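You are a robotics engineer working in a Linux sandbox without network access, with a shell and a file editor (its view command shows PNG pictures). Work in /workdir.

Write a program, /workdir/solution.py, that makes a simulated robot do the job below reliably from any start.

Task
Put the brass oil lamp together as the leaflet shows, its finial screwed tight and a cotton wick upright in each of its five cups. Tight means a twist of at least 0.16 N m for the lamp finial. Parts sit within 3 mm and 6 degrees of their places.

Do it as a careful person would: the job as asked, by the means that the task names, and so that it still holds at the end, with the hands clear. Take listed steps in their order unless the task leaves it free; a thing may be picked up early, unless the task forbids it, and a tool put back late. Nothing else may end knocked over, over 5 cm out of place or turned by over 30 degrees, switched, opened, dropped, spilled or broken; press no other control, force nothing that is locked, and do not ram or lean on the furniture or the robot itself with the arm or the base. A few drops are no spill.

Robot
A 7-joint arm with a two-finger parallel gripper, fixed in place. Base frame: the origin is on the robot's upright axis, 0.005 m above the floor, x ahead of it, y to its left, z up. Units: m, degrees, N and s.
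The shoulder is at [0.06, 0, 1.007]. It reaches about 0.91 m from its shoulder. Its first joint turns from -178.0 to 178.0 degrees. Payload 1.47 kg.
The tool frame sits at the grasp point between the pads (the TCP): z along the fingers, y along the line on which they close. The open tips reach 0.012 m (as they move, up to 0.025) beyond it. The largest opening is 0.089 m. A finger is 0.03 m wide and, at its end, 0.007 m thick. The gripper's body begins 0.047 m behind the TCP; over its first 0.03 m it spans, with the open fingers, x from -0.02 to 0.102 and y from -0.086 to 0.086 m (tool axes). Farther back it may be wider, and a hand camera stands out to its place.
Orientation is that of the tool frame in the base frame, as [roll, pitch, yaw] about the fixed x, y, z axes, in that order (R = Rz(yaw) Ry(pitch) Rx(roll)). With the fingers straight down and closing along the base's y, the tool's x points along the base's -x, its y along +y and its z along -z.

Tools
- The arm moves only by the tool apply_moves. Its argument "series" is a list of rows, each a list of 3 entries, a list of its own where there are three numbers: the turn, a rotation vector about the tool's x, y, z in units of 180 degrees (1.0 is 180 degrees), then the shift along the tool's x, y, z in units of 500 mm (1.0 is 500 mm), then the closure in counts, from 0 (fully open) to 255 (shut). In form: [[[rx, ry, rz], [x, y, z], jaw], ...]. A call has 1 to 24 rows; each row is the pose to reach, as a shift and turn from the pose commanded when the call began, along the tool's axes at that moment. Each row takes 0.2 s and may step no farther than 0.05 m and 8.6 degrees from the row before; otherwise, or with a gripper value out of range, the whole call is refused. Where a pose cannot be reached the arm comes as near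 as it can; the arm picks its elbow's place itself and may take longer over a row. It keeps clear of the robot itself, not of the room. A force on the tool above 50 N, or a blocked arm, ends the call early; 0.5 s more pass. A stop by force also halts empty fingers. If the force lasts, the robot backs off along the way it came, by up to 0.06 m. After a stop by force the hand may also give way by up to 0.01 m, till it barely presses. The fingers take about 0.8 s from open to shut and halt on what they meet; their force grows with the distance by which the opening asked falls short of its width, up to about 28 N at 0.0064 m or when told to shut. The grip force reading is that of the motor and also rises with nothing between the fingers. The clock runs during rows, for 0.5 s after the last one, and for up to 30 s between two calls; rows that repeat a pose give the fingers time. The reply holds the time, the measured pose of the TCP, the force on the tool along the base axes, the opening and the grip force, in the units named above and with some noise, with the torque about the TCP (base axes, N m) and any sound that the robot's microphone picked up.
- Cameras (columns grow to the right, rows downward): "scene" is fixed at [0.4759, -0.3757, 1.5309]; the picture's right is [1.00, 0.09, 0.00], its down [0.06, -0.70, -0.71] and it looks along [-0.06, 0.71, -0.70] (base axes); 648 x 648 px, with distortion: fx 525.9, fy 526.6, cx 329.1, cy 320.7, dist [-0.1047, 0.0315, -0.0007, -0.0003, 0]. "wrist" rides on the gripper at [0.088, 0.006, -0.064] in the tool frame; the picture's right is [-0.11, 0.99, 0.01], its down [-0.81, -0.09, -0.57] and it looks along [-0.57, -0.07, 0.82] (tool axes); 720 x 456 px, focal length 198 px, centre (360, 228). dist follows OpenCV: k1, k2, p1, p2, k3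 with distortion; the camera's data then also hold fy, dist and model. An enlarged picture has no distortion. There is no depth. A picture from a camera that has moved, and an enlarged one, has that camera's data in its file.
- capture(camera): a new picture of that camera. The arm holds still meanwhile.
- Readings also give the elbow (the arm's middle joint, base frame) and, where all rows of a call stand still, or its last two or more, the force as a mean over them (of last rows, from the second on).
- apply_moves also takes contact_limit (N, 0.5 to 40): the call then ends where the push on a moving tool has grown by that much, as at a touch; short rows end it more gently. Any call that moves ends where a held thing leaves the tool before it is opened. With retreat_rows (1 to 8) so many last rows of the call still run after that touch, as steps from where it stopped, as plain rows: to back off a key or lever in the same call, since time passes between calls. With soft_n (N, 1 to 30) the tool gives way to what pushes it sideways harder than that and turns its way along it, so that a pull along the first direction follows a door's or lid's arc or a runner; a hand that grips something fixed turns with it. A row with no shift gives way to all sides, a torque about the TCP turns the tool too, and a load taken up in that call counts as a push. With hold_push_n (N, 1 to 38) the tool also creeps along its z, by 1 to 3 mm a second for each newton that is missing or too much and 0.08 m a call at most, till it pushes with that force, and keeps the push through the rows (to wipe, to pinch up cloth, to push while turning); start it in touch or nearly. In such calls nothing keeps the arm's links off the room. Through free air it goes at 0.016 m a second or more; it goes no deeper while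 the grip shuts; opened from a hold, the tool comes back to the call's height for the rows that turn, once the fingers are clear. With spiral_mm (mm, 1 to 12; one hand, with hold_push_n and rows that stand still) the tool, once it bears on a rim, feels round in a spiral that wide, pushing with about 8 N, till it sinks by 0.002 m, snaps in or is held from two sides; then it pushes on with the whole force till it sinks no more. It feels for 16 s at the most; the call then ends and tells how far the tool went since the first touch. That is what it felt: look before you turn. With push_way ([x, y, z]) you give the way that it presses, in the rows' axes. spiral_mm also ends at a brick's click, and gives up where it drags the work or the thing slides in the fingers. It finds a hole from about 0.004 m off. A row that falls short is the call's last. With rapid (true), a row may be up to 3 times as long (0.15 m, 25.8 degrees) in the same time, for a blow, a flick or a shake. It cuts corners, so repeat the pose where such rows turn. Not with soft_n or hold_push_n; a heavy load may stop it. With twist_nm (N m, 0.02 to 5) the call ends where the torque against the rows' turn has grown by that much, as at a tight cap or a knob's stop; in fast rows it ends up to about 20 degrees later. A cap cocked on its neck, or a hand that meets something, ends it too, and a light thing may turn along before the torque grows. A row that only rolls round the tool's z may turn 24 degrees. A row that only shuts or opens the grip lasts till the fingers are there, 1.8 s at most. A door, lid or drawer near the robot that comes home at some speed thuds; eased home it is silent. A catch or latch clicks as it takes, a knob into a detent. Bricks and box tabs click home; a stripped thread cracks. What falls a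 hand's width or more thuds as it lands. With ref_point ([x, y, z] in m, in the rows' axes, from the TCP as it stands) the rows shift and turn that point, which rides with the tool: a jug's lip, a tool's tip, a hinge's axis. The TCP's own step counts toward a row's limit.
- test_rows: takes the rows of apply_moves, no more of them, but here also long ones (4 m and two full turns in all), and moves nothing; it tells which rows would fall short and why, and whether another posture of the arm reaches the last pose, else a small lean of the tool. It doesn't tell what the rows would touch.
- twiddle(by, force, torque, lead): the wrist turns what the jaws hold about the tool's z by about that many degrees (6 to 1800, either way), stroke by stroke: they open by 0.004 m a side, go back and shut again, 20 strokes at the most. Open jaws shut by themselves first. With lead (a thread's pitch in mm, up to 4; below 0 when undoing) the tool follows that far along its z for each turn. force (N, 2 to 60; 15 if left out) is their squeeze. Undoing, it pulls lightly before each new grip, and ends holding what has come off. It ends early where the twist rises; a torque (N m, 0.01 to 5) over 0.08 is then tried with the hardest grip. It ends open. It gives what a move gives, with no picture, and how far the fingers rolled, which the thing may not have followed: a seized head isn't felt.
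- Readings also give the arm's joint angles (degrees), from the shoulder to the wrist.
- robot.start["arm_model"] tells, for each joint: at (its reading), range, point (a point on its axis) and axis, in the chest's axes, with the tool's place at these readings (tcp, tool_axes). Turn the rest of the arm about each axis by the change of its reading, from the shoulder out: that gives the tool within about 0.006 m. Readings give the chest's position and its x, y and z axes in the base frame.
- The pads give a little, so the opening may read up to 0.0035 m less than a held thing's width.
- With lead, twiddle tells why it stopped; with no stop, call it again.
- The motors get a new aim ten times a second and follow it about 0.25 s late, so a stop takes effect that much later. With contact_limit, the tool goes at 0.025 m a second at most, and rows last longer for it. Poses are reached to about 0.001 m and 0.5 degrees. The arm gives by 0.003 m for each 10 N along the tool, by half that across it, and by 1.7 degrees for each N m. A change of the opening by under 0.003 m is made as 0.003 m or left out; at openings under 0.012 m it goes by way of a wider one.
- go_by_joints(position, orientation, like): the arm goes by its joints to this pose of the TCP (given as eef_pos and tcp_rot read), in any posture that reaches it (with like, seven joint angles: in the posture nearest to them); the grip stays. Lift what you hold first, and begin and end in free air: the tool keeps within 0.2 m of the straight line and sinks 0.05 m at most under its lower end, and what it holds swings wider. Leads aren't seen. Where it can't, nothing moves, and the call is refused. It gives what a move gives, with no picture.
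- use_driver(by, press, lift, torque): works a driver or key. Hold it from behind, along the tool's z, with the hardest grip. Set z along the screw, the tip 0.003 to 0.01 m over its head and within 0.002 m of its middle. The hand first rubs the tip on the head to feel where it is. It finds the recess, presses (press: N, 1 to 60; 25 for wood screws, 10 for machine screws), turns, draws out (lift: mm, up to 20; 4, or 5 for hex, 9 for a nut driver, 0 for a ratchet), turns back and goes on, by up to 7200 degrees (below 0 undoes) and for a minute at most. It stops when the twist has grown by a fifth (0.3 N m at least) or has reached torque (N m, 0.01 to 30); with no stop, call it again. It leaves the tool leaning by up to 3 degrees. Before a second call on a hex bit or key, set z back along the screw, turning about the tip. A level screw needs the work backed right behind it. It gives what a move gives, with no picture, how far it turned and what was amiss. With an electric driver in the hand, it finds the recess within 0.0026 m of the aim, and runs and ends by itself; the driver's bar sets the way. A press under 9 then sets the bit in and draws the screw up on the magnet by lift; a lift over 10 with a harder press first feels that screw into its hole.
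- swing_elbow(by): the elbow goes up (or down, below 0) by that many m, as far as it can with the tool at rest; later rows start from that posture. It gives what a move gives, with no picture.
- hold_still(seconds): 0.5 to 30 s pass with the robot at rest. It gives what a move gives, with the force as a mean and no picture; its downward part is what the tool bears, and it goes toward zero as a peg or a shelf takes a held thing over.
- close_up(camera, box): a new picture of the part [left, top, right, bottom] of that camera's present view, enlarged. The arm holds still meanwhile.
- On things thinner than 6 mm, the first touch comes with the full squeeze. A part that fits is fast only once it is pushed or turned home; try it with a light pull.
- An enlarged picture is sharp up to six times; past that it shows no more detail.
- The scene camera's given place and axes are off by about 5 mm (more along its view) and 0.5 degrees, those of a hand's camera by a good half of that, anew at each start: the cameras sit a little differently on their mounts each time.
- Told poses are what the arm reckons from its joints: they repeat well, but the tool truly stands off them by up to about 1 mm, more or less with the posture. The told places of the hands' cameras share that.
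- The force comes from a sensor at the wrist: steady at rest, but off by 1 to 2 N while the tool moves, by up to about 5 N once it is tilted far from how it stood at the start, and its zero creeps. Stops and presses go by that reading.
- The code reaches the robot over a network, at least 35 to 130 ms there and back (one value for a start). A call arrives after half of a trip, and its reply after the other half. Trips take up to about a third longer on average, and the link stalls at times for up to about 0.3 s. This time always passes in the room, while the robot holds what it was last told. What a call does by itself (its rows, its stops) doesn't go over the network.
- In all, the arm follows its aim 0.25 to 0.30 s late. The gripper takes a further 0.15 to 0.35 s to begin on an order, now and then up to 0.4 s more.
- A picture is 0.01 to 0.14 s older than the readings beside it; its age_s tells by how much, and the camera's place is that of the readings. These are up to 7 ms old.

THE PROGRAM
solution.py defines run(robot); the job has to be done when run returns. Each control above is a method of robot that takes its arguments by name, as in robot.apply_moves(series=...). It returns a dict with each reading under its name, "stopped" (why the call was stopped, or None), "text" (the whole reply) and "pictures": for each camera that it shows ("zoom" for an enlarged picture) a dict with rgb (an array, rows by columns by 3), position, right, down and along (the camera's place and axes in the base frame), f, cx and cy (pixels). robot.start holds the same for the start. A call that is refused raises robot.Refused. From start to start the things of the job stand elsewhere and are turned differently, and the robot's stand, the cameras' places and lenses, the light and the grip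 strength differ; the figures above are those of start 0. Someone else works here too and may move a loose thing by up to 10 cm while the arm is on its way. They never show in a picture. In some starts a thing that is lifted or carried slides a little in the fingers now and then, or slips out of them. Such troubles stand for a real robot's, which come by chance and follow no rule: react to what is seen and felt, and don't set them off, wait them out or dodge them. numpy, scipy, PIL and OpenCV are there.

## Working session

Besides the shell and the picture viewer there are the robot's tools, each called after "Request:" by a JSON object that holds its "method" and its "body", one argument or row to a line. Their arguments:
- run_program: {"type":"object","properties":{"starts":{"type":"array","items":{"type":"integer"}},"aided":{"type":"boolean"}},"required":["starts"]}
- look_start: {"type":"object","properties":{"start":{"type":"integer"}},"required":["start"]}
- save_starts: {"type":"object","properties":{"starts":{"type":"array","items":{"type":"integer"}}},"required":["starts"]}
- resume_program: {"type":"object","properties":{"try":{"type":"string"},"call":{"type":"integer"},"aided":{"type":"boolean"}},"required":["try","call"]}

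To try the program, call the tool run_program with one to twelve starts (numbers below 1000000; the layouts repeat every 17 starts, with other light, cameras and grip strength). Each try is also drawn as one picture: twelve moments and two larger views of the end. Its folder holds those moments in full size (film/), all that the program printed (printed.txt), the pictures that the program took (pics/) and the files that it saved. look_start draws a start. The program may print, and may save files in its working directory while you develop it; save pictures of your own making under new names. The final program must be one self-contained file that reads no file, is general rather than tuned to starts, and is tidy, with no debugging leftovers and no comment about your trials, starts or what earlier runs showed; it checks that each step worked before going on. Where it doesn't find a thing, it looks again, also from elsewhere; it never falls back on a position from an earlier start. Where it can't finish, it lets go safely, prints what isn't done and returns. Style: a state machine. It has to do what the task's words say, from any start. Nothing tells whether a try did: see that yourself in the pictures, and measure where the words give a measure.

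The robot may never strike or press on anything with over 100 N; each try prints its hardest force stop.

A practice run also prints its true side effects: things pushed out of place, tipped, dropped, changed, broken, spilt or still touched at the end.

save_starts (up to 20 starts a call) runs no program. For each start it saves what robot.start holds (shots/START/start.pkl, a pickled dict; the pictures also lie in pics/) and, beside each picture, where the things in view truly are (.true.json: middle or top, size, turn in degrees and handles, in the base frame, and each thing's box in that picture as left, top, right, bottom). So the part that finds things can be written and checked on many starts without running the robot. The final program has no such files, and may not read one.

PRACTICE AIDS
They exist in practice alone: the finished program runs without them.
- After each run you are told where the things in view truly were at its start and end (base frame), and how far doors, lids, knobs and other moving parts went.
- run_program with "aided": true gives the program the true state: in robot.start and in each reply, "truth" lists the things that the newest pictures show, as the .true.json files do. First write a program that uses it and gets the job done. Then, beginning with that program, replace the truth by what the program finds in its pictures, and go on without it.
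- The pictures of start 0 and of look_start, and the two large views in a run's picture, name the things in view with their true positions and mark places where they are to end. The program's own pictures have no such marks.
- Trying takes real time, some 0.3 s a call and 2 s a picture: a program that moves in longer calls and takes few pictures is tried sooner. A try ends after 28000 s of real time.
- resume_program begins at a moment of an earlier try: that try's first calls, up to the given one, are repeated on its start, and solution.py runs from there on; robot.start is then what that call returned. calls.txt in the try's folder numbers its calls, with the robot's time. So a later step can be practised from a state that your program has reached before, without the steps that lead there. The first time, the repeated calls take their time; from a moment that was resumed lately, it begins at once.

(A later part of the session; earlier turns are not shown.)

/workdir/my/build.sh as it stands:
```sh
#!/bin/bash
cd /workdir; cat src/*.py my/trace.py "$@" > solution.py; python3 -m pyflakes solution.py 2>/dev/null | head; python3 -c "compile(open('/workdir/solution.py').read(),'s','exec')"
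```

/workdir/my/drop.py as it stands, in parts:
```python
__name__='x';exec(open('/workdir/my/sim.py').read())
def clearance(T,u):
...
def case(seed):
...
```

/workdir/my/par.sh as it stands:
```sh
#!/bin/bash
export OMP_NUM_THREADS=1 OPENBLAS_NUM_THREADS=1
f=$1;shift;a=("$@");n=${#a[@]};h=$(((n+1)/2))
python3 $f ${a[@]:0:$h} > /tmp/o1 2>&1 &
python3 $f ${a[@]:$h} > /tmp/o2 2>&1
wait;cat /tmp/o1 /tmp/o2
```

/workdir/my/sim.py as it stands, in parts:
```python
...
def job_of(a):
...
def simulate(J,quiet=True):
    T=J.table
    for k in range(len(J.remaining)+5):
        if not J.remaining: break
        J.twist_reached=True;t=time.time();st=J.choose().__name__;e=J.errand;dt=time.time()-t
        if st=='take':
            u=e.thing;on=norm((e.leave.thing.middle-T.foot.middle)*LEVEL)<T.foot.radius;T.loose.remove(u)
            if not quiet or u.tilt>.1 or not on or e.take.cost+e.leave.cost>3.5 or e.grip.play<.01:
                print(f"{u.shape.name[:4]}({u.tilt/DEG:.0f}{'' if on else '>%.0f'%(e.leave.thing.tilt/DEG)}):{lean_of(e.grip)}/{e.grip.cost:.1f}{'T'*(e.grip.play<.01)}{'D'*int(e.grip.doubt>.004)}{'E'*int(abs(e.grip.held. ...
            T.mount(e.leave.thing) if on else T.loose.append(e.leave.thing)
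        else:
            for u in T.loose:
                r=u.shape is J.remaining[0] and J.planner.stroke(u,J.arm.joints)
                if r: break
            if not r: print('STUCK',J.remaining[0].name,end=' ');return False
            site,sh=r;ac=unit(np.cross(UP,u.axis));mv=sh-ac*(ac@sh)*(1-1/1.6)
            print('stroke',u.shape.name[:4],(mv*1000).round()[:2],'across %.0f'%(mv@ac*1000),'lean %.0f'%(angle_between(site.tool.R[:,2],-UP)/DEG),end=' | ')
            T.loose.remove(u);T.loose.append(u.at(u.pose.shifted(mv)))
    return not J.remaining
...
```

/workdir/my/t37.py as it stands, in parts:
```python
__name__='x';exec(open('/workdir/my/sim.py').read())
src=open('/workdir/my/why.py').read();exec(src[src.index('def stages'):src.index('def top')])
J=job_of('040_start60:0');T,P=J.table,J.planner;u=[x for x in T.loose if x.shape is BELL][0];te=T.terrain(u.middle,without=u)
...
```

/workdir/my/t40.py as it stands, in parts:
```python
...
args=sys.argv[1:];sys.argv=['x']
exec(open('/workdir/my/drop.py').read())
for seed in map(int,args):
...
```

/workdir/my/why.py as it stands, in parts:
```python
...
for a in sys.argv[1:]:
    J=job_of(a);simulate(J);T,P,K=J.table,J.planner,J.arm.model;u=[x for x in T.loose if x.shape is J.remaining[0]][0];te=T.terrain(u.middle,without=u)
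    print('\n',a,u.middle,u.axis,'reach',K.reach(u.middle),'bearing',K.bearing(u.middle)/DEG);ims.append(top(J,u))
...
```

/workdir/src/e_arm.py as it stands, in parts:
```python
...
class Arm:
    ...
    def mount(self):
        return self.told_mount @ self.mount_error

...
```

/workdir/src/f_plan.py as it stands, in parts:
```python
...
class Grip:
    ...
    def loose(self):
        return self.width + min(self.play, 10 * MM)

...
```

```bash
cd /workdir && cat src/a_head.py src/b_shapes.py
```

```text
"""Assembles the brass oil lamp: stem parts, oil dish, finial and five wicks.

Every part is a body of revolution, so its pose is measured by fitting its outline to the
edges in enlarged pictures of the hand camera. Grips are chosen by testing a model of the
hand against all that was seen. A state machine (class Job) takes the parts one by one.
Lengths are in metres and angles in radians unless a name or comment says otherwise.
"""
import copy
import itertools
from collections import Counter
from contextlib import suppress
from dataclasses import dataclass, field, replace
from functools import cached_property, lru_cache

import cv2
import numpy as np
from scipy import ndimage
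from scipy.linalg import block_diag
from scipy.optimize import linear_sum_assignment
from scipy.spatial import ConvexHull, KDTree
from scipy.spatial.transform import Rotation

MM = 0.001
DEG = np.pi / 180
UP = np.array([0.0, 0.0, 1.0])
LEVEL = np.array([1.0, 1.0, 0.0])


# ---------------------------------------------------------------- geometry

def norm(v):
    return np.linalg.norm(v, axis=-1)


def dot(a, b):
    return (a * b).sum(-1)


def unit(v):
    v = np.asarray(v, float)
    return v / np.maximum(norm(v), 1e-12)[..., None]


def turn(rotation_vector):
    return cv2.Rodrigues(np.asarray(rotation_vector, float))[0]


def turn_vector(matrix):
    return Rotation.from_matrix(matrix).as_rotvec()


def angle_between(a, b):
    return float(np.arccos(np.clip(unit(a) @ unit(b), -1, 1)))


def heading(azimuth):
    return np.array([np.cos(azimuth), np.sin(azimuth), 0.0])


def swing(a, b):
    """The shortest rotation that takes direction a to direction b."""
    pivot = np.cross(a, b)
    if norm(pivot) < 1e-9:
        pivot = np.cross(a, np.roll(a, 1) + [0.3, 0.5, 0.0])
    return turn(unit(pivot) * angle_between(a, b))


def spread(counts):
    """For so many samples on each element: the element's index and the share along it."""
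    index = np.repeat(np.arange(len(counts)), counts)
    return index, (np.arange(len(index)) - (np.cumsum(counts) - counts)[index] + 0.5) / counts[index]


def ring(centre, radius):
    return np.array([centre + radius * heading(azimuth) for azimuth in np.arange(0, 360, 30) * DEG])


def tool_axes(azimuth, lean):
    """Fingers down, camera toward azimuth; a positive lean then raises the camera."""
    x = heading(azimuth)
    return np.column_stack([x, np.cross(-UP, x), -UP]) @ turn([0, lean, 0])


@dataclass(frozen=True, eq=False)
class Pose:
    p: np.ndarray
    R: np.ndarray = field(default_factory=lambda: np.eye(3))

    def __matmul__(self, other):
        return Pose(self.p + self.R @ other.p, self.R @ other.R)

    def inverse(self):
        return Pose(-self.R.T @ self.p, self.R.T)

    def out(self, points):
        return np.asarray(points) @ self.R.T + self.p

    def into(self, points):
        return (np.asarray(points) - self.p) @ self.R

    def shifted(self, shift):
        return Pose(self.p + shift, self.R)

    def turned(self, matrix, about):
        return Pose(about + matrix @ (self.p - about), matrix @ self.R)

    def at_height(self, z):
        return Pose(np.array([self.p[0], self.p[1], z]), self.R)

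    def toward(self, other, share):
        return Pose(self.p + share * (other.p - self.p),
                    self.R @ turn(share * turn_vector(self.R.T @ other.R)))


# ---------------------------------------------------------------- shapes of the parts and the hand

class Lathe:
    """A body of revolution; its profile is a counter-clockwise list of (radius, height) in mm."""

    def __init__(self, profile, offset=(0, 0, 0)):
        self.offset = np.array(offset, float) * MM
        self.corner = np.array(profile, float) * MM
        step = np.roll(self.corner, -1, 0) - self.corner
        self.length = norm(step)
        self.along = unit(step)
        self.normal = self.along[:, ::-1] * [1, -1]
        before = np.roll(self.along, 1, 0)
        self.bend = np.arctan2(before[:, 0] * self.along[:, 1] - before[:, 1] * self.along[:, 0],
                               (before * self.along).sum(1))

    def placed(self, offset):
        lathe = copy.copy(self)
        lathe.offset = offset
        return lathe

    def _spun(self, profile_points, angles):
        r, z = profile_points.T
        return np.column_stack([r * np.cos(angles), r * np.sin(angles), z])

    def edges(self, eye, spacing):
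        """Points, tangents and outward normals of the rims and flanks that could show from eye."""
        eye = eye - self.offset
        reach, bearing = np.hypot(eye[0], eye[1]), np.arctan2(eye[1], eye[0])
        swell = self.normal[:, 0] * reach
        level = self.normal[:, 1] * eye[2] - (self.normal * self.corner).sum(1)

        radii = self.corner[:, 0]
        i, share = spread(np.maximum(2 * np.pi * radii / spacing, np.minimum(radii * 8 / MM, 28)).astype(int))
        angle = 2 * np.pi * share
        after = swell[i] * np.cos(angle) + level[i]
        before = swell[i - 1] * np.cos(angle) + level[i - 1]
        keep = (((after * before < 0) & (self.bend[i] > 0))
                | ((after > 0) & (before > 0) & (abs(self.bend[i]) > 38 * DEG)))
        i, angle, after, before = i[keep], angle[keep] + bearing, after[keep], before[keep]
        blend = unit(self.normal[i] * abs(before)[:, None] + self.normal[i - 1] * abs(after)[:, None])
        rims = (self._spun(self.corner[i], angle),
                np.column_stack([-np.sin(angle), np.cos(angle), 0 * angle]), self._spun(blend, angle))

        grazed = (swell > abs(level)) * np.round(self.length / spacing).astype(int)
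        i, share = spread(grazed)
        angle = np.arccos(-level[i] / swell[i])
        on_flank = self.corner[i] + self.along[i] * (share * self.length[i])[:, None]
        flanks = [tuple(self._spun(v, bearing + side * angle) for v in (on_flank, self.along[i], self.normal[i]))
                  for side in (1, -1)]
        points, tangents, normals = (np.vstack(v) for v in zip(rims, *flanks))
        return points + self.offset, tangents, normals

    def crossings(self, points, rays):
        """Whether each ray meets the body ahead of its point, and whether behind it."""
        p, d = (points - self.offset)[:, :, None], rays[:, :, None]
        nr, nz = self.normal.T
        dd = d[:, 0] ** 2 + d[:, 1] ** 2
        pd = p[:, 0] * d[:, 0] + p[:, 1] * d[:, 1]
        pp = p[:, 0] ** 2 + p[:, 1] ** 2
        k, m = (self.normal * self.corner).sum(1) - nz * p[:, 2], nz * d[:, 2]
        square = nr ** 2 * (pd ** 2 - dd * pp) + 2 * pd * k * m + dd * k ** 2 + pp * m ** 2
        root = nr * np.sqrt(np.maximum(square, 0))
        ahead = behind = False
        for side in (1, -1):
            t = (side * root - nr ** 2 * pd - k * m) / (nr ** 2 * dd - m ** 2 + 1e-15)
            r = np.sqrt(np.maximum(pp + 2 * pd * t + dd * t * t, 0)) - self.corner[:, 0]
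            z = p[:, 2] + t * d[:, 2] - self.corner[:, 1]
            run = r * self.along[:, 0] + z * self.along[:, 1]
            hit = (run >= 0) & (run <= self.length) & (abs(r * nr + z * nz) < 1e-6)
            ahead, behind = ahead | (hit & (t > 0)).any(1), behind | (hit & (t < 0)).any(1)
        return ahead, behind

    def cloud(self, spacing):
        i, share = spread(np.floor(self.length / spacing).astype(int))
        rings = np.vstack([self.corner, self.corner[i] + self.along[i] * (share * self.length[i])[:, None]])
        i, share = spread(np.ceil(2 * np.pi * rings[:, 0] / spacing).astype(int))
        return self._spun(rings[i], 2 * np.pi * share) + self.offset


@dataclass(eq=False)
class Shape:
    """A kind of part at its nominal size, standing on the origin."""
    name: str
    lathes: list
    bands: tuple = ()          # where the pads may take it: (lowest, highest, diameter) in mm
    tilts: tuple = (0,)        # degrees from upright at which it is likely to rest
    odd_tilts: tuple = tuple(range(18, 181, 18))
    lying: float = 90          # its tilt when it lies on its side
    reversible: bool = False   # alike at both ends
    roughness: float = 0.3 * MM
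    pale: bool = False

    @cached_property
    def cloud(self):
        return np.vstack([lathe.cloud(3 * MM) for lathe in self.lathes])

    @cached_property
    def height(self):
        return self.cloud[:, 2].max()

    @cached_property
    def silhouette(self):
        """Heights, closely spaced, and the greatest radius of the main body at each."""
        heights = np.arange(0.25 * MM, self.height, 0.5 * MM)
        (r0, z0), (r1, z1) = self.lathes[0].corner.T, np.roll(self.lathes[0].corner, 1, 0).T
        share = (heights[:, None] - z0) / (z1 - z0 + 1e-12)
        return np.array([heights, np.where((share >= 0) & (share <= 1), r0 + share * (r1 - r0), 0).max(1)])

    @cached_property
    def radius(self):
        return norm(self.cloud[:, :2]).max()

    @cached_property
    def extent(self):
        return norm(self.cloud - UP * self.height / 2).max()


def bored(outside):
    height = outside[-1][1]
    return Lathe([(4.5, 0.8), (5.3, 0), *outside, (5.3, height), (4.5, height - 0.8)])


SEAT_HEIGHT = 30.5 * MM        # top of the foot's dome
TRAY_FLOOR = 5 * MM
CUP_CIRCLE = 56.8 * MM
CUP_FLOOR = 13 * MM
CUP_RIM = 19.5 * MM
CUP_PLACES = np.array([CUP_CIRCLE * heading(k * 72 * DEG) for k in range(5)])

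FOOT = Shape("foot", [Lathe([(0, 0), (74, 0), (86.1, 13), (82.7, 15), (72.2, 5), (54, 5), (51, 14.5), (40, 24),
                             (28, 30.5), (3.9, 30.5), (3.9, 225.5), (3, 228), (0, 228)])])
BELL = Shape("bell", [bored([(28, 0), (28, 9), (22, 14), (15, 24), (13, 34)])], ((0, 9, 56),), lying=121)
WIDE = Shape("wide collar", [bored([(15, 0), (26, 3), (26, 12), (15, 15)])], ((3, 12, 52),), reversible=True)
VASE = Shape("vase", [bored([(14, 0), (20, 7.5), (21.8, 16.6), (19.4, 26.8), (12, 42), (11, 55)])],
             ((43, 55, 23), (13, 20, 43.2)), lying=105)
NARROW = Shape("narrow collar", [bored([(12, 0), (18, 3), (18, 12), (12, 15)])], ((3, 12, 36),), reversible=True)
NECK = Shape("neck", [bored([(14, 0), (14, 4), (9.4, 9), (9.4, 21), (14, 26), (14, 30)])],
             ((0, 30, 28),), reversible=True)
DISH = Shape("oil dish",
             [bored([(22, 0), (38, 6), (47.1, 18.4), (44.8, 20), (36, 10), (16.8, 5), (10, 9.5), (10, 36)])]
             + [Lathe([(0, 8), (9, 8), (13.1, 12), (13.1, 19.5), (10.1, 19.5), (9.7, 13), (0, 13)], place / MM)
                for place in CUP_PLACES], ((16, 36, 20),), odd_tilts=(15,))
FINIAL = Shape("finial", [Lathe([(0, 14), (4.2, 14), (4.2, 0.8), (5, 0), (10.8, 0), (10.8, 4.2), (14.2, 7.9),
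                                 (14.05, 19), (6.7, 23.8), (9.9, 30.5), (9.3, 34.3), (3.7, 43), (0.8, 52), (0, 52)])],
               ((8, 19, 28.5),), (0, 85, 105), (20, 40, 55, 70, 125))
WICK = Shape("wick", [Lathe([(0, 0), (6.2, 0), (7.6, 3.2), (8, 7.4), (7.5, 13.2), (3, 18.2), (1.7, 23), (0.9, 29),
                             (0, 29)])], ((3, 13.2, 15.5),), (0, 100), (), 97, roughness=0.55 * MM, pale=True)
STEM = (BELL, WIDE, VASE, NARROW, NECK)


@dataclass(frozen=True, eq=False)
class Thing:
    shape: Shape
    pose: Pose
    scale: float
    support: float = 0.0       # share of its outline that the pictures confirmed

    @property
    def axis(self):
        return self.pose.R[:, 2]

    @property
    def height(self):
        return self.shape.height * self.scale

    @property
    def extent(self):
        return self.shape.extent * self.scale

    @property
    def radius(self):
        return self.shape.radius * self.scale

    @property
    def roughness(self):
        return self.shape.roughness

    @property
    def pale(self):
        return self.shape.pale

    @property
    def middle(self):
        return self.pose.p + self.axis * self.height / 2

    @property
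    def top(self):
        return self.pose.p + self.axis * self.height

    @property
    def tilt(self):
        return angle_between(self.axis, UP)

    @cached_property
    def cloud(self):
        return self.pose.out(self.shape.cloud * self.scale)

    def at(self, pose):
        return replace(self, pose=pose)

    def flipped(self):
        return self.at(self.pose.turned(turn(self.pose.R[:, 0] * np.pi), self.middle))

    def resting(self, place, tilt=0.0, azimuth=0.0):
        """The same thing with its middle over place and its lowest point at the height of place."""
        posed = self.at(Pose(place, turn(UP * azimuth) @ turn([0, tilt, 0])))
        shift = place - [*posed.middle[:2], posed.cloud[:, 2].min()]
        return self.at(posed.pose.shifted(shift))

    def crossings(self, points, rays):
        points, rays = self.pose.into(points) / self.scale, rays @ self.pose.R
        return np.any([lathe.crossings(points, rays) for lathe in self.shape.lathes], 0)

    def edges(self, eye, spacing):
        """Its edges in sight from eye: points, outward directions across the line of sight,
        and which of the points lie on the silhouette."""
        local_eye = self.pose.into(eye) / self.scale
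        points, tangents, normals = (np.vstack(v) for v in zip(
            *(lathe.edges(local_eye, spacing) for lathe in self.shape.lathes)))
        points, normals = self.pose.out(points * self.scale), normals @ self.pose.R.T
        rays = unit(eye - points)
        across = unit(np.cross(tangents @ self.pose.R.T, rays))
        across *= np.where((across * normals).sum(1) < 0, -1, 1)[:, None]
        hidden, backed = self.crossings(points + 0.1 * MM * normals, rays)
        return points[~hidden], across[~hidden], ~backed[~hidden]

    def swelling(self, points, across):
        """How far edge points move across as it grows."""
        return dot(points - self.middle, across)[:, None]

    def grown(self, growth):
        return replace(self, pose=self.pose.shifted(-self.axis * self.height / 2 * growth[0]),
                       scale=self.scale * (1 + growth[0]))


@dataclass(frozen=True, eq=False)
class Slab:
    """A flat rectangle: the top of a board, or the leaflet. It is fitted to pictures like a Thing."""
    pose: Pose
    half: np.ndarray
    ruling: tuple = ()         # printed lines as (x, y, x, y), in shares of half
    pale: bool = False
    support: float = 0.0
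    roughness = 1.2 * MM
    RIM = ((-1, -1, 1, -1), (1, -1, 1, 1), (1, 1, -1, 1), (-1, 1, -1, -1))

    @property
    def middle(self):
        return self.pose.p

    @property
    def radius(self):
        return norm(self.half)

    def points(self, shares):
        return self.pose.p + (np.asarray(shares) * self.half) @ self.pose.R[:, :2].T

    @property
    def corners(self):
        return self.points(np.array(self.RIM)[:, :2])

    @cached_property
    def cloud(self):
        grid = np.meshgrid(*(np.linspace(-1, 1, int(h / (2 * MM)) + 2) for h in self.half))
        return self.points(np.dstack(grid).reshape(-1, 2))

    def at(self, pose):
        return replace(self, pose=pose)

    def inset(self, points):
        return (self.half - abs(self.pose.into(points)[..., :2])).min(-1)

    def crossings(self, points, rays):
        run = -self.pose.into(points)[:, 2] / (rays @ self.pose.R[:, 2] + 1e-12)
        hit = self.inset(points + run[:, None] * rays) > 0
        return hit & (run > 0), hit & (run < 0)

    def edges(self, eye, spacing):
        ends = self.points(np.reshape(self.RIM + self.ruling, (-1, 2, 2)))
        lines = ends[:, 1] - ends[:, 0]
        i, share = spread((norm(lines) / spacing).astype(int))
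        points = ends[i, 0] + share[:, None] * lines[i]
        return points, unit(np.cross(lines[i], eye - points)), i < len(self.RIM)

    def swelling(self, points, across):
        return (self.pose.into(points) * (across @ self.pose.R))[:, :2]

    def grown(self, growth):
        return replace(self, half=self.half * (1 + growth))


FULL_OPENING = 0.0888
PAD_HALF_WIDTH = 15.5 * MM


def fingertip(opening):
    """How far the fingertips reach beyond the TCP; the fingers swing on 55 mm links."""
    return np.sqrt(0.055 ** 2 - (opening / 2 - 0.0089) ** 2) - 0.030


class Hand:
    """The hand at a given opening, as boxes in the tool frame; the two pads come first."""

    def __init__(self, opening):
        gap, tip = opening / 2 / MM, fingertip(opening) / MM
        finger = [((-15.5, gap, tip - 41), (15.5, gap + 7, tip)),
                  ((-9, gap + 6, tip - 41), (9, gap + 15, tip - 7)),
                  ((-15, gap, tip - 62), (15, gap + 26, tip - 37)),
                  ((-8, gap + 15, -88), (8, max(gap + 43, 62), tip - 55))]
        spans = [np.array(span) * [1, side, 1] for span in finger for side in (1, -1)]
        spans += [np.array(span) for span in (((-24, -58, -85), (30, 58, -47)),
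                                              ((-38, -58, -250), (38, 58, -85)),
                                              ((-57, -24, -121), (-30, 24, -82)))]
        self.boxes = [(Pose(span.mean(0) * MM), abs(span[1] - span[0]) / 2 * MM) for span in spans]
        slant = turn([0, -33 * DEG, 0])
        self.boxes += [(Pose(np.array([58, 0, -107]) * MM, slant), np.array([30, 8, 6]) * MM),
                       (Pose(np.array([92.5, 0, -82]) * MM, slant), np.array([14, 16, 14]) * MM)]

    @staticmethod
    def _skin(boxes, spacing):
        clouds = []
        for pose, half in boxes:
            grid = np.stack(np.meshgrid(*(np.linspace(-1, 1, int(2 * h / spacing) + 2) for h in half)), -1)
            clouds.append(pose.out(grid[abs(grid).max(-1) == 1] * half))
        return np.vstack(clouds)

    @cached_property
    def fingers(self):
        return np.vstack([self._skin(self.boxes[:4], 8 * MM), self._skin(self.boxes[4:6], 12 * MM)])

    @cached_property
    def body(self):
        return np.vstack([self._skin(self.boxes[9:10], 24 * MM), self._skin(self.boxes[6:9] + self.boxes[10:], 15 * MM)])

    def hides(self, points, eye):
        """Which points (tool frame) the fingers or the body hide from eye."""
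        hidden = np.zeros(len(points), bool)
        for pose, half in self.boxes[:9]:
            start, ray = pose.into(eye), points - eye + 1e-12
            a, b = (-half - start) / ray, (half - start) / ray
            enter, leave = np.minimum(a, b).max(1), np.maximum(a, b).min(1)
            hidden |= (enter < leave) & (enter < 1) & (leave > 0)
        return hidden
```

```bash
cd /workdir && python3 - <<'E'
s=open('my/sim.py').read()
s=s.replace("T.mount(e.leave.thing) if on else T.loose.append(e.leave.thing)","J.attempts[len(J.remaining)]+=not on\n            T.mount(e.leave.thing) if on else T.loose.append(e.leave.thing)")
open('my/sim.py','w').write(s)
s=open('my/why.py').read()
s=s.replace("__name__='x';exec(open('/workdir/my/sim.py').read())","exec(open('/workdir/my/drop.py').read())").replace("J=job_of(a);simulate(J)","J=case(int(a[1:])) if a[0]=='d' else job_of(a);simulate(J)")
open('my/why.py','w').write(s)
E
timeout 550 python3 my/why.py d32 d44
```

```text
32 wick 97 r0.34 cl0: STUCK wick 
 d32 [ 0.4  -0.04  0.74] [ 0.86  0.5  -0.12] reach 0.34461914241128255 bearing -7.349241482237176
aside []
aside []
aside []
ways [[8.0, -14.0], [4.0, -7.0], [14.0, -24.0]]
-63 200000 -56 200000 -49 200000 -42 222220 -35 222220 -28 222220 -21 200000 -14 200000 -7 200000 0 000000 7 200000 14 200000 21 200000 28 000000 35 000000 42 000000 49 000000 56 000000 63 000000 44 wick 97 r0.52 cl0: STUCK wick 
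 d44 [ 0.54 -0.19  0.74] [ 0.95 -0.28 -0.12] reach 0.5178826174054212 bearing -20.985100983395423
aside []
aside [(100, [1, 1, 1, 1, 0, 0]), (-70, [1, 1, 1, 0, 0, 0])]
aside [(100, [1, 1, 1, 1, 0, 0]), (-70, [1, 1, 1, 0, 0, 0])]
ways []
-63 000000 -56 200000 -49 200000 -42 200000 -35 200000 -28 200000 -21 200000 -14 200000 -7 200000 0 200000 7 200000 14 222221 21 222221 28 200000 35 200000 42 200000 49 200000 56 200000 63 200000 
```

View /tmp/a.jpg

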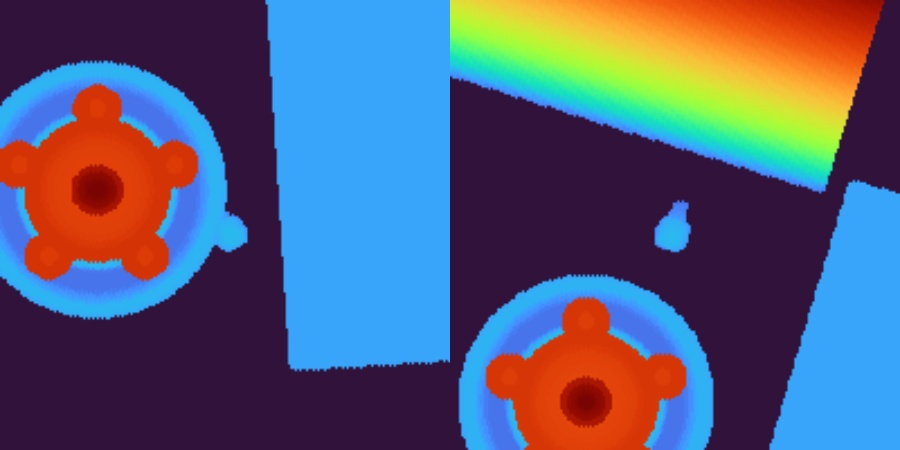

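```bash
cd /workdir && bash my/build.sh && cp -r src src_042 && timeout 300 bash my/par.sh my/drop.py 13 60; df -h /workdir | tail -1; du -sh runs
```

```text
13 bell 180 r0.50 cl0: bell(180>121):140/1.9,1.2,0.7 1s | bell(121):80/2.5,0.8,4.3 0s | OK
60 bell 121 r0.62 cl0: bell(121>121):-130/1.8,2.5,0.5 1s | bell(121):80/2.7,1.5,4.7 0s | OK
/dev/vda        252G   12G   70G  14% /
9.5G	runs
```

Request:
{"method": "run_program", "body": {
  "starts": [56,60,68,69,70,71,73,74,75,76]
}}

```text
start 56: the program ran to its end; ended at 989 s after 688 calls; force stops 0; side effects: none; picture: runs/042_start56/film.png
truly, at the start (base frame, m): lamp foot middle [0.298, 0.388, 0.858], turned -131.0 degrees; lamp bell middle [0.205, 0.685, 0.772], turned 83.0 degrees; wide lamp collar middle [0.02, 0.624, 0.762], turned 107.0 degrees; lamp vase middle [0.135, 0.769, 0.783], turned 100.0 degrees; narrow lamp collar middle [0.001, 0.562, 0.759], turned -151.0 degrees; lamp neck middle [0.17, 0.583, 0.77], turned 2.0 degrees; lamp oil dish middle [0.601, 0.277, 0.773], turned 8.0 degrees; cotton wick middle [0.458, 0.215, 0.77], turned 8.0 degrees; cotton wick middle [0.578, 0.055, 0.77], turned 31.0 degrees; cotton wick middle [0.615, 0.06, 0.77], turned 153.0 degrees; cotton wick middle [0.536, 0.194, 0.77], turned 161.0 degrees; cotton wick middle [0.575, 0.147, 0.77], turned -166.0 degrees; lamp finial middle [0.376, 0.638, 0.754], turned 78.0 degrees; lamp stem board middle [0.167, 0.626, 0.749], turned -38.0 degrees
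truly, at the end (base frame, m): lamp foot middle [0.298, 0.388, 0.858], turned -131.0 degrees; lamp bell middle [0.298, 0.387, 0.79], turned 91.0 degrees; wide lamp collar middle [0.298, 0.388, 0.815], turned 53.0 degrees; lamp vase middle [0.299, 0.387, 0.85], turned 117.0 degrees; narrow lamp collar middle [0.298, 0.388, 0.886], turned 163.0 degrees; lamp neck middle [0.298, 0.388, 0.909], turned 2.0 degrees; lamp oil dish middle [0.294, 0.391, 0.942], turned 53.0 degrees; cotton wick middle [0.253, 0.422, 0.953], turned 111.0 degrees; cotton wick middle [0.357, 0.386, 0.953], turned 36.0 degrees; cotton wick middle [0.319, 0.441, 0.953], turned -153.0 degrees; cotton wick middle [0.314, 0.332, 0.953], turned -127.0 degrees; cotton wick middle [0.252, 0.355, 0.953], turned -117.0 degrees; lamp finial middle [0.298, 0.388, 0.986], turned 178.0 degrees; lamp wick board middle [0.576, 0.212, 0.749], turned -32.0 degrees
Setback: the fingers missed the wick.
The lamp is put together.

start 60: the program ran to its end; ended at 927 s after 615 calls; force stops 0; side effects: none; picture: runs/042_start60/film.png
truly, at the start (base frame, m): lamp foot middle [0.339, 0.352, 0.862], turned 110.0 degrees; lamp bell middle [0.371, 0.624, 0.769], turned -141.0 degrees; wide lamp collar middle [0.252, 0.546, 0.759], turned -60.0 degrees; lamp vase middle [0.291, 0.602, 0.78], turned -161.0 degrees; narrow lamp collar middle [0.327, 0.719, 0.759], turned 31.0 degrees; lamp neck middle [0.111, 0.58, 0.767], turned 128.0 degrees; lamp oil dish middle [0.568, 0.215, 0.77], turned -168.0 degrees; cotton wick middle [0.505, 0.292, 0.755], turned 141.0 degrees; cotton wick middle [0.479, 0.149, 0.766], turned 30.0 degrees; cotton wick middle [0.561, 0.046, 0.766], turned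 -66.0 degrees; cotton wick middle [0.678, 0.242, 0.766], turned -102.0 degrees; cotton wick middle [0.582, 0.066, 0.766], turned -174.0 degrees; lamp finial middle [0.204, 0.687, 0.766], turned 65.0 degrees; lamp wick board middle [0.561, 0.157, 0.745], turned -58.0 degrees
truly, at the end (base frame, m): lamp foot middle [0.339, 0.352, 0.862], turned 110.0 degrees; lamp bell middle [0.339, 0.351, 0.79], turned -141.0 degrees; wide lamp collar middle [0.338, 0.352, 0.817], turned -119.0 degrees; lamp vase middle [0.338, 0.352, 0.854], turned 175.0 degrees; narrow lamp collar middle [0.339, 0.351, 0.892], turned 37.0 degrees; lamp neck middle [0.339, 0.351, 0.916], turned 83.0 degrees; lamp oil dish middle [0.342, 0.346, 0.952], turned -144.0 degrees; cotton wick middle [0.375, 0.3, 0.963], turned 148.0 degrees; cotton wick middle [0.282, 0.369, 0.963], turned 20.0 degrees; cotton wick middle [0.34, 0.412, 0.963], turned -17.0 degrees; cotton wick middle [0.399, 0.369, 0.963], turned -77.0 degrees; cotton wick middle [0.303, 0.301, 0.963], turned -131.0 degrees; lamp finial middle [0.339, 0.351, 0.999], turned 87.0 degrees; lamp wick board middle [0.561, 0.157, 0.745], turned -58.0 degrees
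The lamp is put together.

start 68: the program ran to its end; ended at 945 s after 615 calls; force stops 0; side effects: none; picture: runs/042_start68/film.png
truly, at the start (base frame, m): lamp foot middle [0.334, 0.377, 0.858], turned 128.0 degrees; lamp bell middle [0.202, 0.754, 0.764], turned 105.0 degrees; wide lamp collar middle [0.038, 0.526, 0.754], turned 144.0 degrees; lamp vase middle [0.215, 0.605, 0.776], turned -37.0 degrees; narrow lamp collar middle [0.121, 0.606, 0.754], turned 122.0 degrees; lamp neck middle [0.088, 0.68, 0.762], turned 131.0 degrees; lamp oil dish middle [0.701, 0.243, 0.765], turned -22.0 degrees; cotton wick middle [0.459, 0.191, 0.762], turned 155.0 degrees; cotton wick middle [0.356, 0.177, 0.75], turned -58.0 degrees; cotton wick middle [0.599, 0.097, 0.762], turned 81.0 degrees; cotton wick middle [0.489, 0.029, 0.75], turned 115.0 degrees; cotton wick middle [0.494, 0.08, 0.762], turned 155.0 degrees; lamp finial middle [0.145, 0.439, 0.755], turned -76.0 degrees; lamp wick board middle [0.569, 0.173, 0.74], turned -43.0 degrees
truly, at the end (base frame, m): lamp foot middle [0.334, 0.377, 0.858], turned 128.0 degrees; lamp bell middle [0.334, 0.378, 0.785], turned 123.0 degrees; wide lamp collar middle [0.334, 0.377, 0.812], turned 72.0 degrees; lamp vase middle [0.335, 0.377, 0.85], turned -61.0 degrees; narrow lamp collar middle [0.334, 0.377, 0.887], turned 74.0 degrees; lamp neck middle [0.334, 0.377, 0.912], turned 95.0 degrees; lamp oil dish middle [0.333, 0.383, 0.947], turned 6.0 degrees; cotton wick middle [0.389, 0.401, 0.958], turned -180.0 degrees; cotton wick middle [0.375, 0.331, 0.958], turned -70.0 degrees; cotton wick middle [0.303, 0.324, 0.958], turned 124.0 degrees; cotton wick middle [0.274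, 0.391, 0.958], turned -154.0 degrees; cotton wick middle [0.328, 0.438, 0.958], turned -157.0 degrees; lamp finial middle [0.334, 0.377, 0.995], turned -88.0 degrees; lamp stem board middle [0.141, 0.59, 0.74], turned -57.0 degrees
The lamp is put together.

start 69: the program ran to its end; ended at 1045 s after 792 calls; force stops 0; side effects: none; picture: runs/042_start69/film.png
truly, at the start (base frame, m): lamp foot middle [0.346, 0.354, 0.853], turned 43.0 degrees; lamp bell middle [0.157, 0.659, 0.766], turned 75.0 degrees; wide lamp collar middle [0.107, 0.401, 0.756], turned -131.0 degrees; lamp vase middle [0.23, 0.555, 0.777], turned 11.0 degrees; narrow lamp collar middle [0.154, 0.543, 0.756], turned -178.0 degrees; lamp neck middle [0.171, 0.418, 0.764], turned -47.0 degrees; lamp oil dish middle [0.605, 0.265, 0.767], turned -10.0 degrees; cotton wick middle [0.494, 0.297, 0.763], turned 100.0 degrees; cotton wick middle [0.496, 0.09, 0.763], turned 82.0 degrees; cotton wick middle [0.563, 0.128, 0.763], turned 35.0 degrees; cotton wick middle [0.444, 0.153, 0.763], turned -91.0 degrees; cotton wick middle [0.547, 0.168, 0.763], turned -95.0 degrees; lamp finial middle [0.009, 0.585, 0.763], turned 126.0 degrees; lamp stem board middle [0.158, 0.575, 0.742], turned -46.0 degrees
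truly, at the end (base frame, m): lamp foot middle [0.346, 0.354, 0.853], turned 43.0 degrees; lamp bell middle [0.347, 0.354, 0.784], turned 100.0 degrees; wide lamp collar middle [0.346, 0.355, 0.809], turned -167.0 degrees; lamp vase middle [0.345, 0.355, 0.845], turned -26.0 degrees; narrow lamp collar middle [0.346, 0.355, 0.881], turned 151.0 degrees; lamp neck middle [0.346, 0.355, 0.904], turned -124.0 degrees; lamp oil dish middle [0.345, 0.359, 0.938], turned 13.0 degrees; cotton wick middle [0.289, 0.359, 0.949], turned 100.0 degrees; cotton wick middle [0.333, 0.411, 0.949], turned 165.0 degrees; cotton wick middle [0.391, 0.314, 0.949], turned 63.0 degrees; cotton wick middle [0.397, 0.384, 0.949], turned -62.0 degrees; cotton wick middle [0.323, 0.3, 0.949], turned -67.0 degrees; lamp finial middle [0.346, 0.354, 0.984], turned 154.0 degrees; lamp stem board middle [0.158, 0.575, 0.742], turned -46.0 degrees
Setback: the fingers missed the finial.
Setback: go_by_joints was refused: it found no way there; nothing moved.
Setback: go_by_joints was refused: it found no way there; nothing moved.
The lamp is put together.

start 70: the program ran to its end; ended at 981 s after 711 calls; force stops 0; side effects: none; picture: runs/042_start70/film.png
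truly, at the start (base frame, m): lamp foot middle [0.492, 0.051, 0.847], turned -136.0 degrees; lamp bell middle [0.579, 0.328, 0.769], turned -169.0 degrees; wide lamp collar middle [0.305, 0.263, 0.761], turned -169.0 degrees; lamp vase middle [0.365, 0.221, 0.779], turned -171.0 degrees; narrow lamp collar middle [0.27, 0.347, 0.749], turned -174.0 degrees; lamp neck middle [0.524, 0.418, 0.768], turned -13.0 degrees; lamp oil dish middle [0.531, -0.175, 0.77], turned -4.0 degrees; cotton wick middle [0.359, -0.085, 0.755], turned -46.0 degrees; cotton wick middle [0.343, -0.229, 0.767], turned -44.0 degrees; cotton wick middle [0.444, -0.283, 0.767], turned 168.0 degrees; cotton wick middle [0.302, -0.107, 0.748], turned -166.0 degrees; cotton wick middle [0.517, -0.286, 0.767], turned 30.0 degrees; lamp finial middle [0.404, 0.398, 0.767], turned -133.0 degrees; lamp stem board middle [0.443, 0.304, 0.748], turned -89.0 degrees
truly, at the end (base frame, m): lamp foot middle [0.492, 0.051, 0.847], turned -136.0 degrees; lamp bell middle [0.492, 0.05, 0.785], turned -124.0 degrees; wide lamp collar middle [0.492, 0.051, 0.808], turned 145.0 degrees; lamp vase middle [0.492, 0.051, 0.84], turned 151.0 degrees; narrow lamp collar middle [0.491, 0.051, 0.873], turned 131.0 degrees; lamp neck middle [0.492, 0.05, 0.894], turned -25.0 degrees; lamp oil dish middle [0.487, 0.053, 0.924], turned 72.0 degrees; cotton wick middle [0.542, 0.068, 0.934], turned 27.0 degrees; cotton wick middle [0.461, 0.009, 0.934], turned 33.0 degrees; cotton wick middle [0.442, 0.067, 0.934], turned -176.0 degrees; cotton wick middle [0.491, 0.103, 0.934], turned -93.0 degrees; cotton wick middle [0.523, 0.008, 0.934], turned -15.0 degrees; lamp finial middle [0.492, 0.051, 0.965], turned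 128.0 degrees; lamp stem board middle [0.443, 0.304, 0.748], turned -89.0 degrees
Setback: a part slipped out of the fingers.
The lamp is put together.

start 71: the program ran to its end; ended at 1015 s after 728 calls; force stops 0; side effects: none; picture: runs/042_start71/film.png
truly, at the start (base frame, m): lamp foot middle [0.335, 0.369, 0.854], turned 31.0 degrees; lamp bell middle [0.173, 0.618, 0.776], turned 174.0 degrees; wide lamp collar middle [0.161, 0.466, 0.767], turned -127.0 degrees; lamp vase middle [0.333, 0.679, 0.765], turned 148.0 degrees; narrow lamp collar middle [0.192, 0.724, 0.767], turned -69.0 degrees; lamp neck middle [0.076, 0.611, 0.774], turned -77.0 degrees; lamp oil dish middle [0.567, 0.191, 0.777], turned -1.0 degrees; cotton wick middle [0.429, 0.272, 0.761], turned 44.0 degrees; cotton wick middle [0.418, 0.023, 0.774], turned -27.0 degrees; cotton wick middle [0.5, -0.007, 0.774], turned -42.0 degrees; cotton wick middle [0.315, 0.121, 0.761], turned 19.0 degrees; cotton wick middle [0.425, 0.102, 0.774], turned -147.0 degrees; lamp finial middle [0.045, 0.478, 0.774], turned 150.0 degrees; lamp wick board middle [0.508, 0.14, 0.754], turned -56.0 degrees
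truly, at the end (base frame, m): lamp foot middle [0.335, 0.369, 0.854], turned 31.0 degrees; lamp bell middle [0.335, 0.368, 0.792], turned -171.0 degrees; wide lamp collar middle [0.335, 0.369, 0.815], turned -132.0 degrees; lamp vase middle [0.335, 0.368, 0.847], turned -116.0 degrees; narrow lamp collar middle [0.335, 0.369, 0.88], turned -105.0 degrees; lamp neck middle [0.335, 0.368, 0.901], turned -95.0 degrees; lamp oil dish middle [0.332, 0.373, 0.932], turned 30.0 degrees; cotton wick middle [0.308, 0.414, 0.942], turned 51.0 degrees; cotton wick middle [0.33, 0.316, 0.942], turned 32.0 degrees; cotton wick middle [0.371, 0.408, 0.942], turned -1.0 degrees; cotton wick middle [0.384, 0.346, 0.942], turned -24.0 degrees; cotton wick middle [0.281, 0.357, 0.942], turned -135.0 degrees; lamp finial middle [0.335, 0.369, 0.973], turned 8.0 degrees; lamp wick board middle [0.508, 0.14, 0.754], turned -56.0 degrees; oil lamp leaflet middle [0.518, 0.537, 0.88], turned -48.0 degrees
Setback: the finial doesn't go onto the rod.
The lamp is put together.

start 73: the program ran to its end; ended at 1113 s after 771 calls; force stops 0; side effects: none; picture: runs/042_start73/film.png
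truly, at the start (base frame, m): lamp foot middle [0.298, 0.388, 0.858], turned -131.0 degrees; lamp bell middle [0.205, 0.685, 0.772], turned 83.0 degrees; wide lamp collar middle [0.02, 0.624, 0.762], turned 107.0 degrees; lamp vase middle [0.135, 0.769, 0.783], turned 100.0 degrees; narrow lamp collar middle [0.001, 0.562, 0.759], turned -150.0 degrees; lamp neck middle [0.17, 0.583, 0.77], turned 2.0 degrees; lamp oil dish middle [0.601, 0.277, 0.773], turned 8.0 degrees; cotton wick middle [0.458, 0.216, 0.77], turned 8.0 degrees; cotton wick middle [0.578, 0.055, 0.77], turned 31.0 degrees; cotton wick middle [0.615, 0.061, 0.77], turned 153.0 degrees; cotton wick middle [0.536, 0.195, 0.77], turned 161.0 degrees; cotton wick middle [0.575, 0.148, 0.77], turned -166.0 degrees; lamp finial middle [0.376, 0.638, 0.754], turned 78.0 degrees; lamp stem board middle [0.167, 0.626, 0.749], turned -38.0 degrees
truly, at the end (base frame, m): lamp foot middle [0.298, 0.388, 0.858], turned -131.0 degrees; lamp bell middle [0.298, 0.388, 0.79], turned 95.0 degrees; wide lamp collar middle [0.298, 0.388, 0.815], turned 55.0 degrees; lamp vase middle [0.298, 0.388, 0.85], turned 116.0 degrees; narrow lamp collar middle [0.298, 0.388, 0.886], turned 163.0 degrees; lamp oil dish middle [0.294, 0.391, 0.942], turned 48.0 degrees; cotton wick middle [0.322, 0.441, 0.953], turned 39.0 degrees; cotton wick middle [0.249, 0.359, 0.953], turned 60.0 degrees; cotton wick middle [0.256, 0.425, 0.953], turned 171.0 degrees; cotton wick middle [0.356, 0.382, 0.953], turned 179.0 degrees; cotton wick middle [0.311, 0.332, 0.953], turned -81.0 degrees; lamp finial middle [0.298, 0.388, 0.986], turned -178.0 degrees; lamp stem board middle [0.167, 0.626, 0.749], turned -38.0 degrees
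Setback: the lamp isn't where it was.
Setback: the lamp isn't where it was.
Setback: the fingers missed the wick.
The lamp is put together.

start 74: the program ran to its end; ended at 919 s after 618 calls; force stops 0; side effects: none; picture: runs/042_start74/film.png
truly, at the start (base frame, m): lamp foot middle [0.392, 0.37, 0.853], turned 55.0 degrees; lamp bell middle [0.21, 0.661, 0.765], turned 21.0 degrees; wide lamp collar middle [0.319, 0.496, 0.755], turned -96.0 degrees; lamp vase middle [0.161, 0.565, 0.775], turned -103.0 degrees; narrow lamp collar middle [0.235, 0.58, 0.755], turned -88.0 degrees; lamp neck middle [0.21, 0.443, 0.762], turned 2.0 degrees; lamp oil dish middle [0.708, 0.224, 0.766], turned -163.0 degrees; cotton wick middle [0.618, 0.367, 0.75], turned 67.0 degrees; cotton wick middle [0.529, 0.096, 0.762], turned 148.0 degrees; cotton wick middle [0.65, 0.049, 0.762], turned -12.0 degrees; cotton wick middle [0.442, 0.177, 0.75], turned 25.0 degrees; cotton wick middle [0.751, 0.109, 0.762], turned -115.0 degrees; lamp finial middle [0.074, 0.573, 0.746], turned -111.0 degrees; lamp stem board middle [0.262, 0.572, 0.741], turned -38.0 degrees
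truly, at the end (base frame, m): lamp foot middle [0.392, 0.369, 0.853], turned 55.0 degrees; lamp bell middle [0.392, 0.369, 0.784], turned 57.0 degrees; wide lamp collar middle [0.392, 0.369, 0.809], turned -114.0 degrees; lamp vase middle [0.392, 0.369, 0.846], turned -134.0 degrees; narrow lamp collar middle [0.392, 0.369, 0.882], turned -112.0 degrees; lamp neck middle [0.392, 0.37, 0.906], turned -40.0 degrees; lamp oil dish middle [0.398, 0.372, 0.94], turned -66.0 degrees; cotton wick middle [0.433, 0.325, 0.951], turned 73.0 degrees; cotton wick middle [0.364, 0.318, 0.951], turned 177.0 degrees; cotton wick middle [0.387, 0.429, 0.951], turned 64.0 degrees; cotton wick middle [0.335, 0.381, 0.951], turned 7.0 degrees; cotton wick middle [0.447, 0.394, 0.951], turned -79.0 degrees; lamp finial middle [0.392, 0.369, 0.986], turned -135.0 degrees; lamp wick board middle [0.657, 0.171, 0.741], turned -41.0 degrees
The lamp is put together.

start 75: the program ran to its end; ended at 870 s after 606 calls; force stops 0; side effects: none; picture: runs/042_start75/film.png
truly, at the start (base frame, m): lamp foot middle [0.505, 0.019, 0.85], turned -109.0 degrees; lamp bell middle [0.616, 0.176, 0.763], turned -7.0 degrees; wide lamp collar middle [0.329, 0.308, 0.759], turned 112.0 degrees; lamp vase middle [0.534, 0.291, 0.779], turned -162.0 degrees; narrow lamp collar middle [0.468, 0.291, 0.759], turned -135.0 degrees; lamp neck middle [0.402, 0.233, 0.767], turned -149.0 degrees; lamp oil dish middle [0.533, -0.25, 0.769], turned 120.0 degrees; cotton wick middle [0.588, -0.1, 0.754], turned -177.0 degrees; cotton wick middle [0.322, -0.322, 0.746], turned -77.0 degrees; cotton wick middle [0.558, -0.359, 0.766], turned 133.0 degrees; cotton wick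 middle [0.332, -0.216, 0.766], turned 98.0 degrees; cotton wick middle [0.488, -0.391, 0.766], turned 128.0 degrees; lamp finial middle [0.368, 0.402, 0.766], turned -103.0 degrees; lamp stem board middle [0.476, 0.32, 0.746], turned -92.0 degrees; oil lamp leaflet middle [0.768, 0.088, 0.864], turned -90.0 degrees
truly, at the end (base frame, m): lamp foot middle [0.505, 0.019, 0.85], turned -109.0 degrees; lamp bell middle [0.505, 0.019, 0.785], turned -25.0 degrees; wide lamp collar middle [0.504, 0.019, 0.809], turned 64.0 degrees; lamp vase middle [0.505, 0.019, 0.843], turned 169.0 degrees; narrow lamp collar middle [0.505, 0.019, 0.877], turned -166.0 degrees; lamp neck middle [0.505, 0.019, 0.898], turned 163.0 degrees; lamp oil dish middle [0.507, 0.014, 0.93], turned -157.0 degrees; cotton wick middle [0.527, -0.032, 0.941], turned -157.0 degrees; cotton wick middle [0.517, 0.074, 0.941], turned -69.0 degrees; cotton wick middle [0.465, -0.016, 0.941], turned -164.0 degrees; cotton wick middle [0.561, 0.025, 0.941], turned 140.0 degrees; cotton wick middle [0.458, 0.047, 0.941], turned 149.0 degrees; lamp finial middle [0.505, 0.019, 0.973], turned -21.0 degrees; lamp stem board middle [0.476, 0.32, 0.746], turned -92.0 degrees; oil lamp leaflet middle [0.768, 0.088, 0.864], turned -90.0 degrees
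The lamp is put together.

start 76: the program ran to its end; ended at 951 s after 629 calls; force stops 0; side effects: none; picture: runs/042_start76/film.png
truly, at the start (base frame, m): lamp foot middle [0.351, 0.243, 0.846], turned 31.0 degrees; lamp bell middle [0.126, 0.325, 0.768], turned -50.0 degrees; wide lamp collar middle [0.171, 0.375, 0.759], turned 36.0 degrees; lamp vase middle [0.296, 0.52, 0.777], turned -141.0 degrees; narrow lamp collar middle [0.113, 0.559, 0.759], turned 108.0 degrees; lamp neck middle [0.219, 0.582, 0.766], turned 6.0 degrees; lamp oil dish middle [0.605, 0.223, 0.769], turned -85.0 degrees; cotton wick middle [0.512, 0.326, 0.753], turned 97.0 degrees; cotton wick middle [0.512, 0.005, 0.765], turned -85.0 degrees; cotton wick middle [0.595, 0.063, 0.765], turned -169.0 degrees; cotton wick middle [0.461, 0.019, 0.753], turned 128.0 degrees; cotton wick middle [0.504, 0.042, 0.765], turned -67.0 degrees; lamp finial middle [0.084, 0.501, 0.765], turned -19.0 degrees; lamp stem board middle [0.147, 0.486, 0.745], turned -51.0 degrees
truly, at the end (base frame, m): lamp foot middle [0.351, 0.244, 0.846], turned 31.0 degrees; lamp bell middle [0.352, 0.243, 0.783], turned -86.0 degrees; wide lamp collar middle [0.352, 0.244, 0.806], turned 19.0 degrees; lamp vase middle [0.352, 0.244, 0.839], turned -165.0 degrees; narrow lamp collar middle [0.351, 0.244, 0.872], turned 71.0 degrees; lamp neck middle [0.351, 0.243, 0.893], turned -35.0 degrees; lamp oil dish middle [0.356, 0.247, 0.924], turned -54.0 degrees; cotton wick middle [0.299, 0.244, 0.934], turned 110.0 degrees; cotton wick middle [0.396, 0.212, 0.934], turned -114.0 degrees; cotton wick middle [0.395, 0.277, 0.934], turned -137.0 degrees; cotton wick middle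 [0.335, 0.194, 0.934], turned 157.0 degrees; cotton wick middle [0.334, 0.296, 0.934], turned -56.0 degrees; lamp finial middle [0.351, 0.244, 0.965], turned 96.0 degrees; lamp stem board middle [0.147, 0.486, 0.745], turned -51.0 degrees; oil lamp leaflet middle [0.554, 0.564, 0.87], turned -52.0 degrees
The lamp is put together.
```

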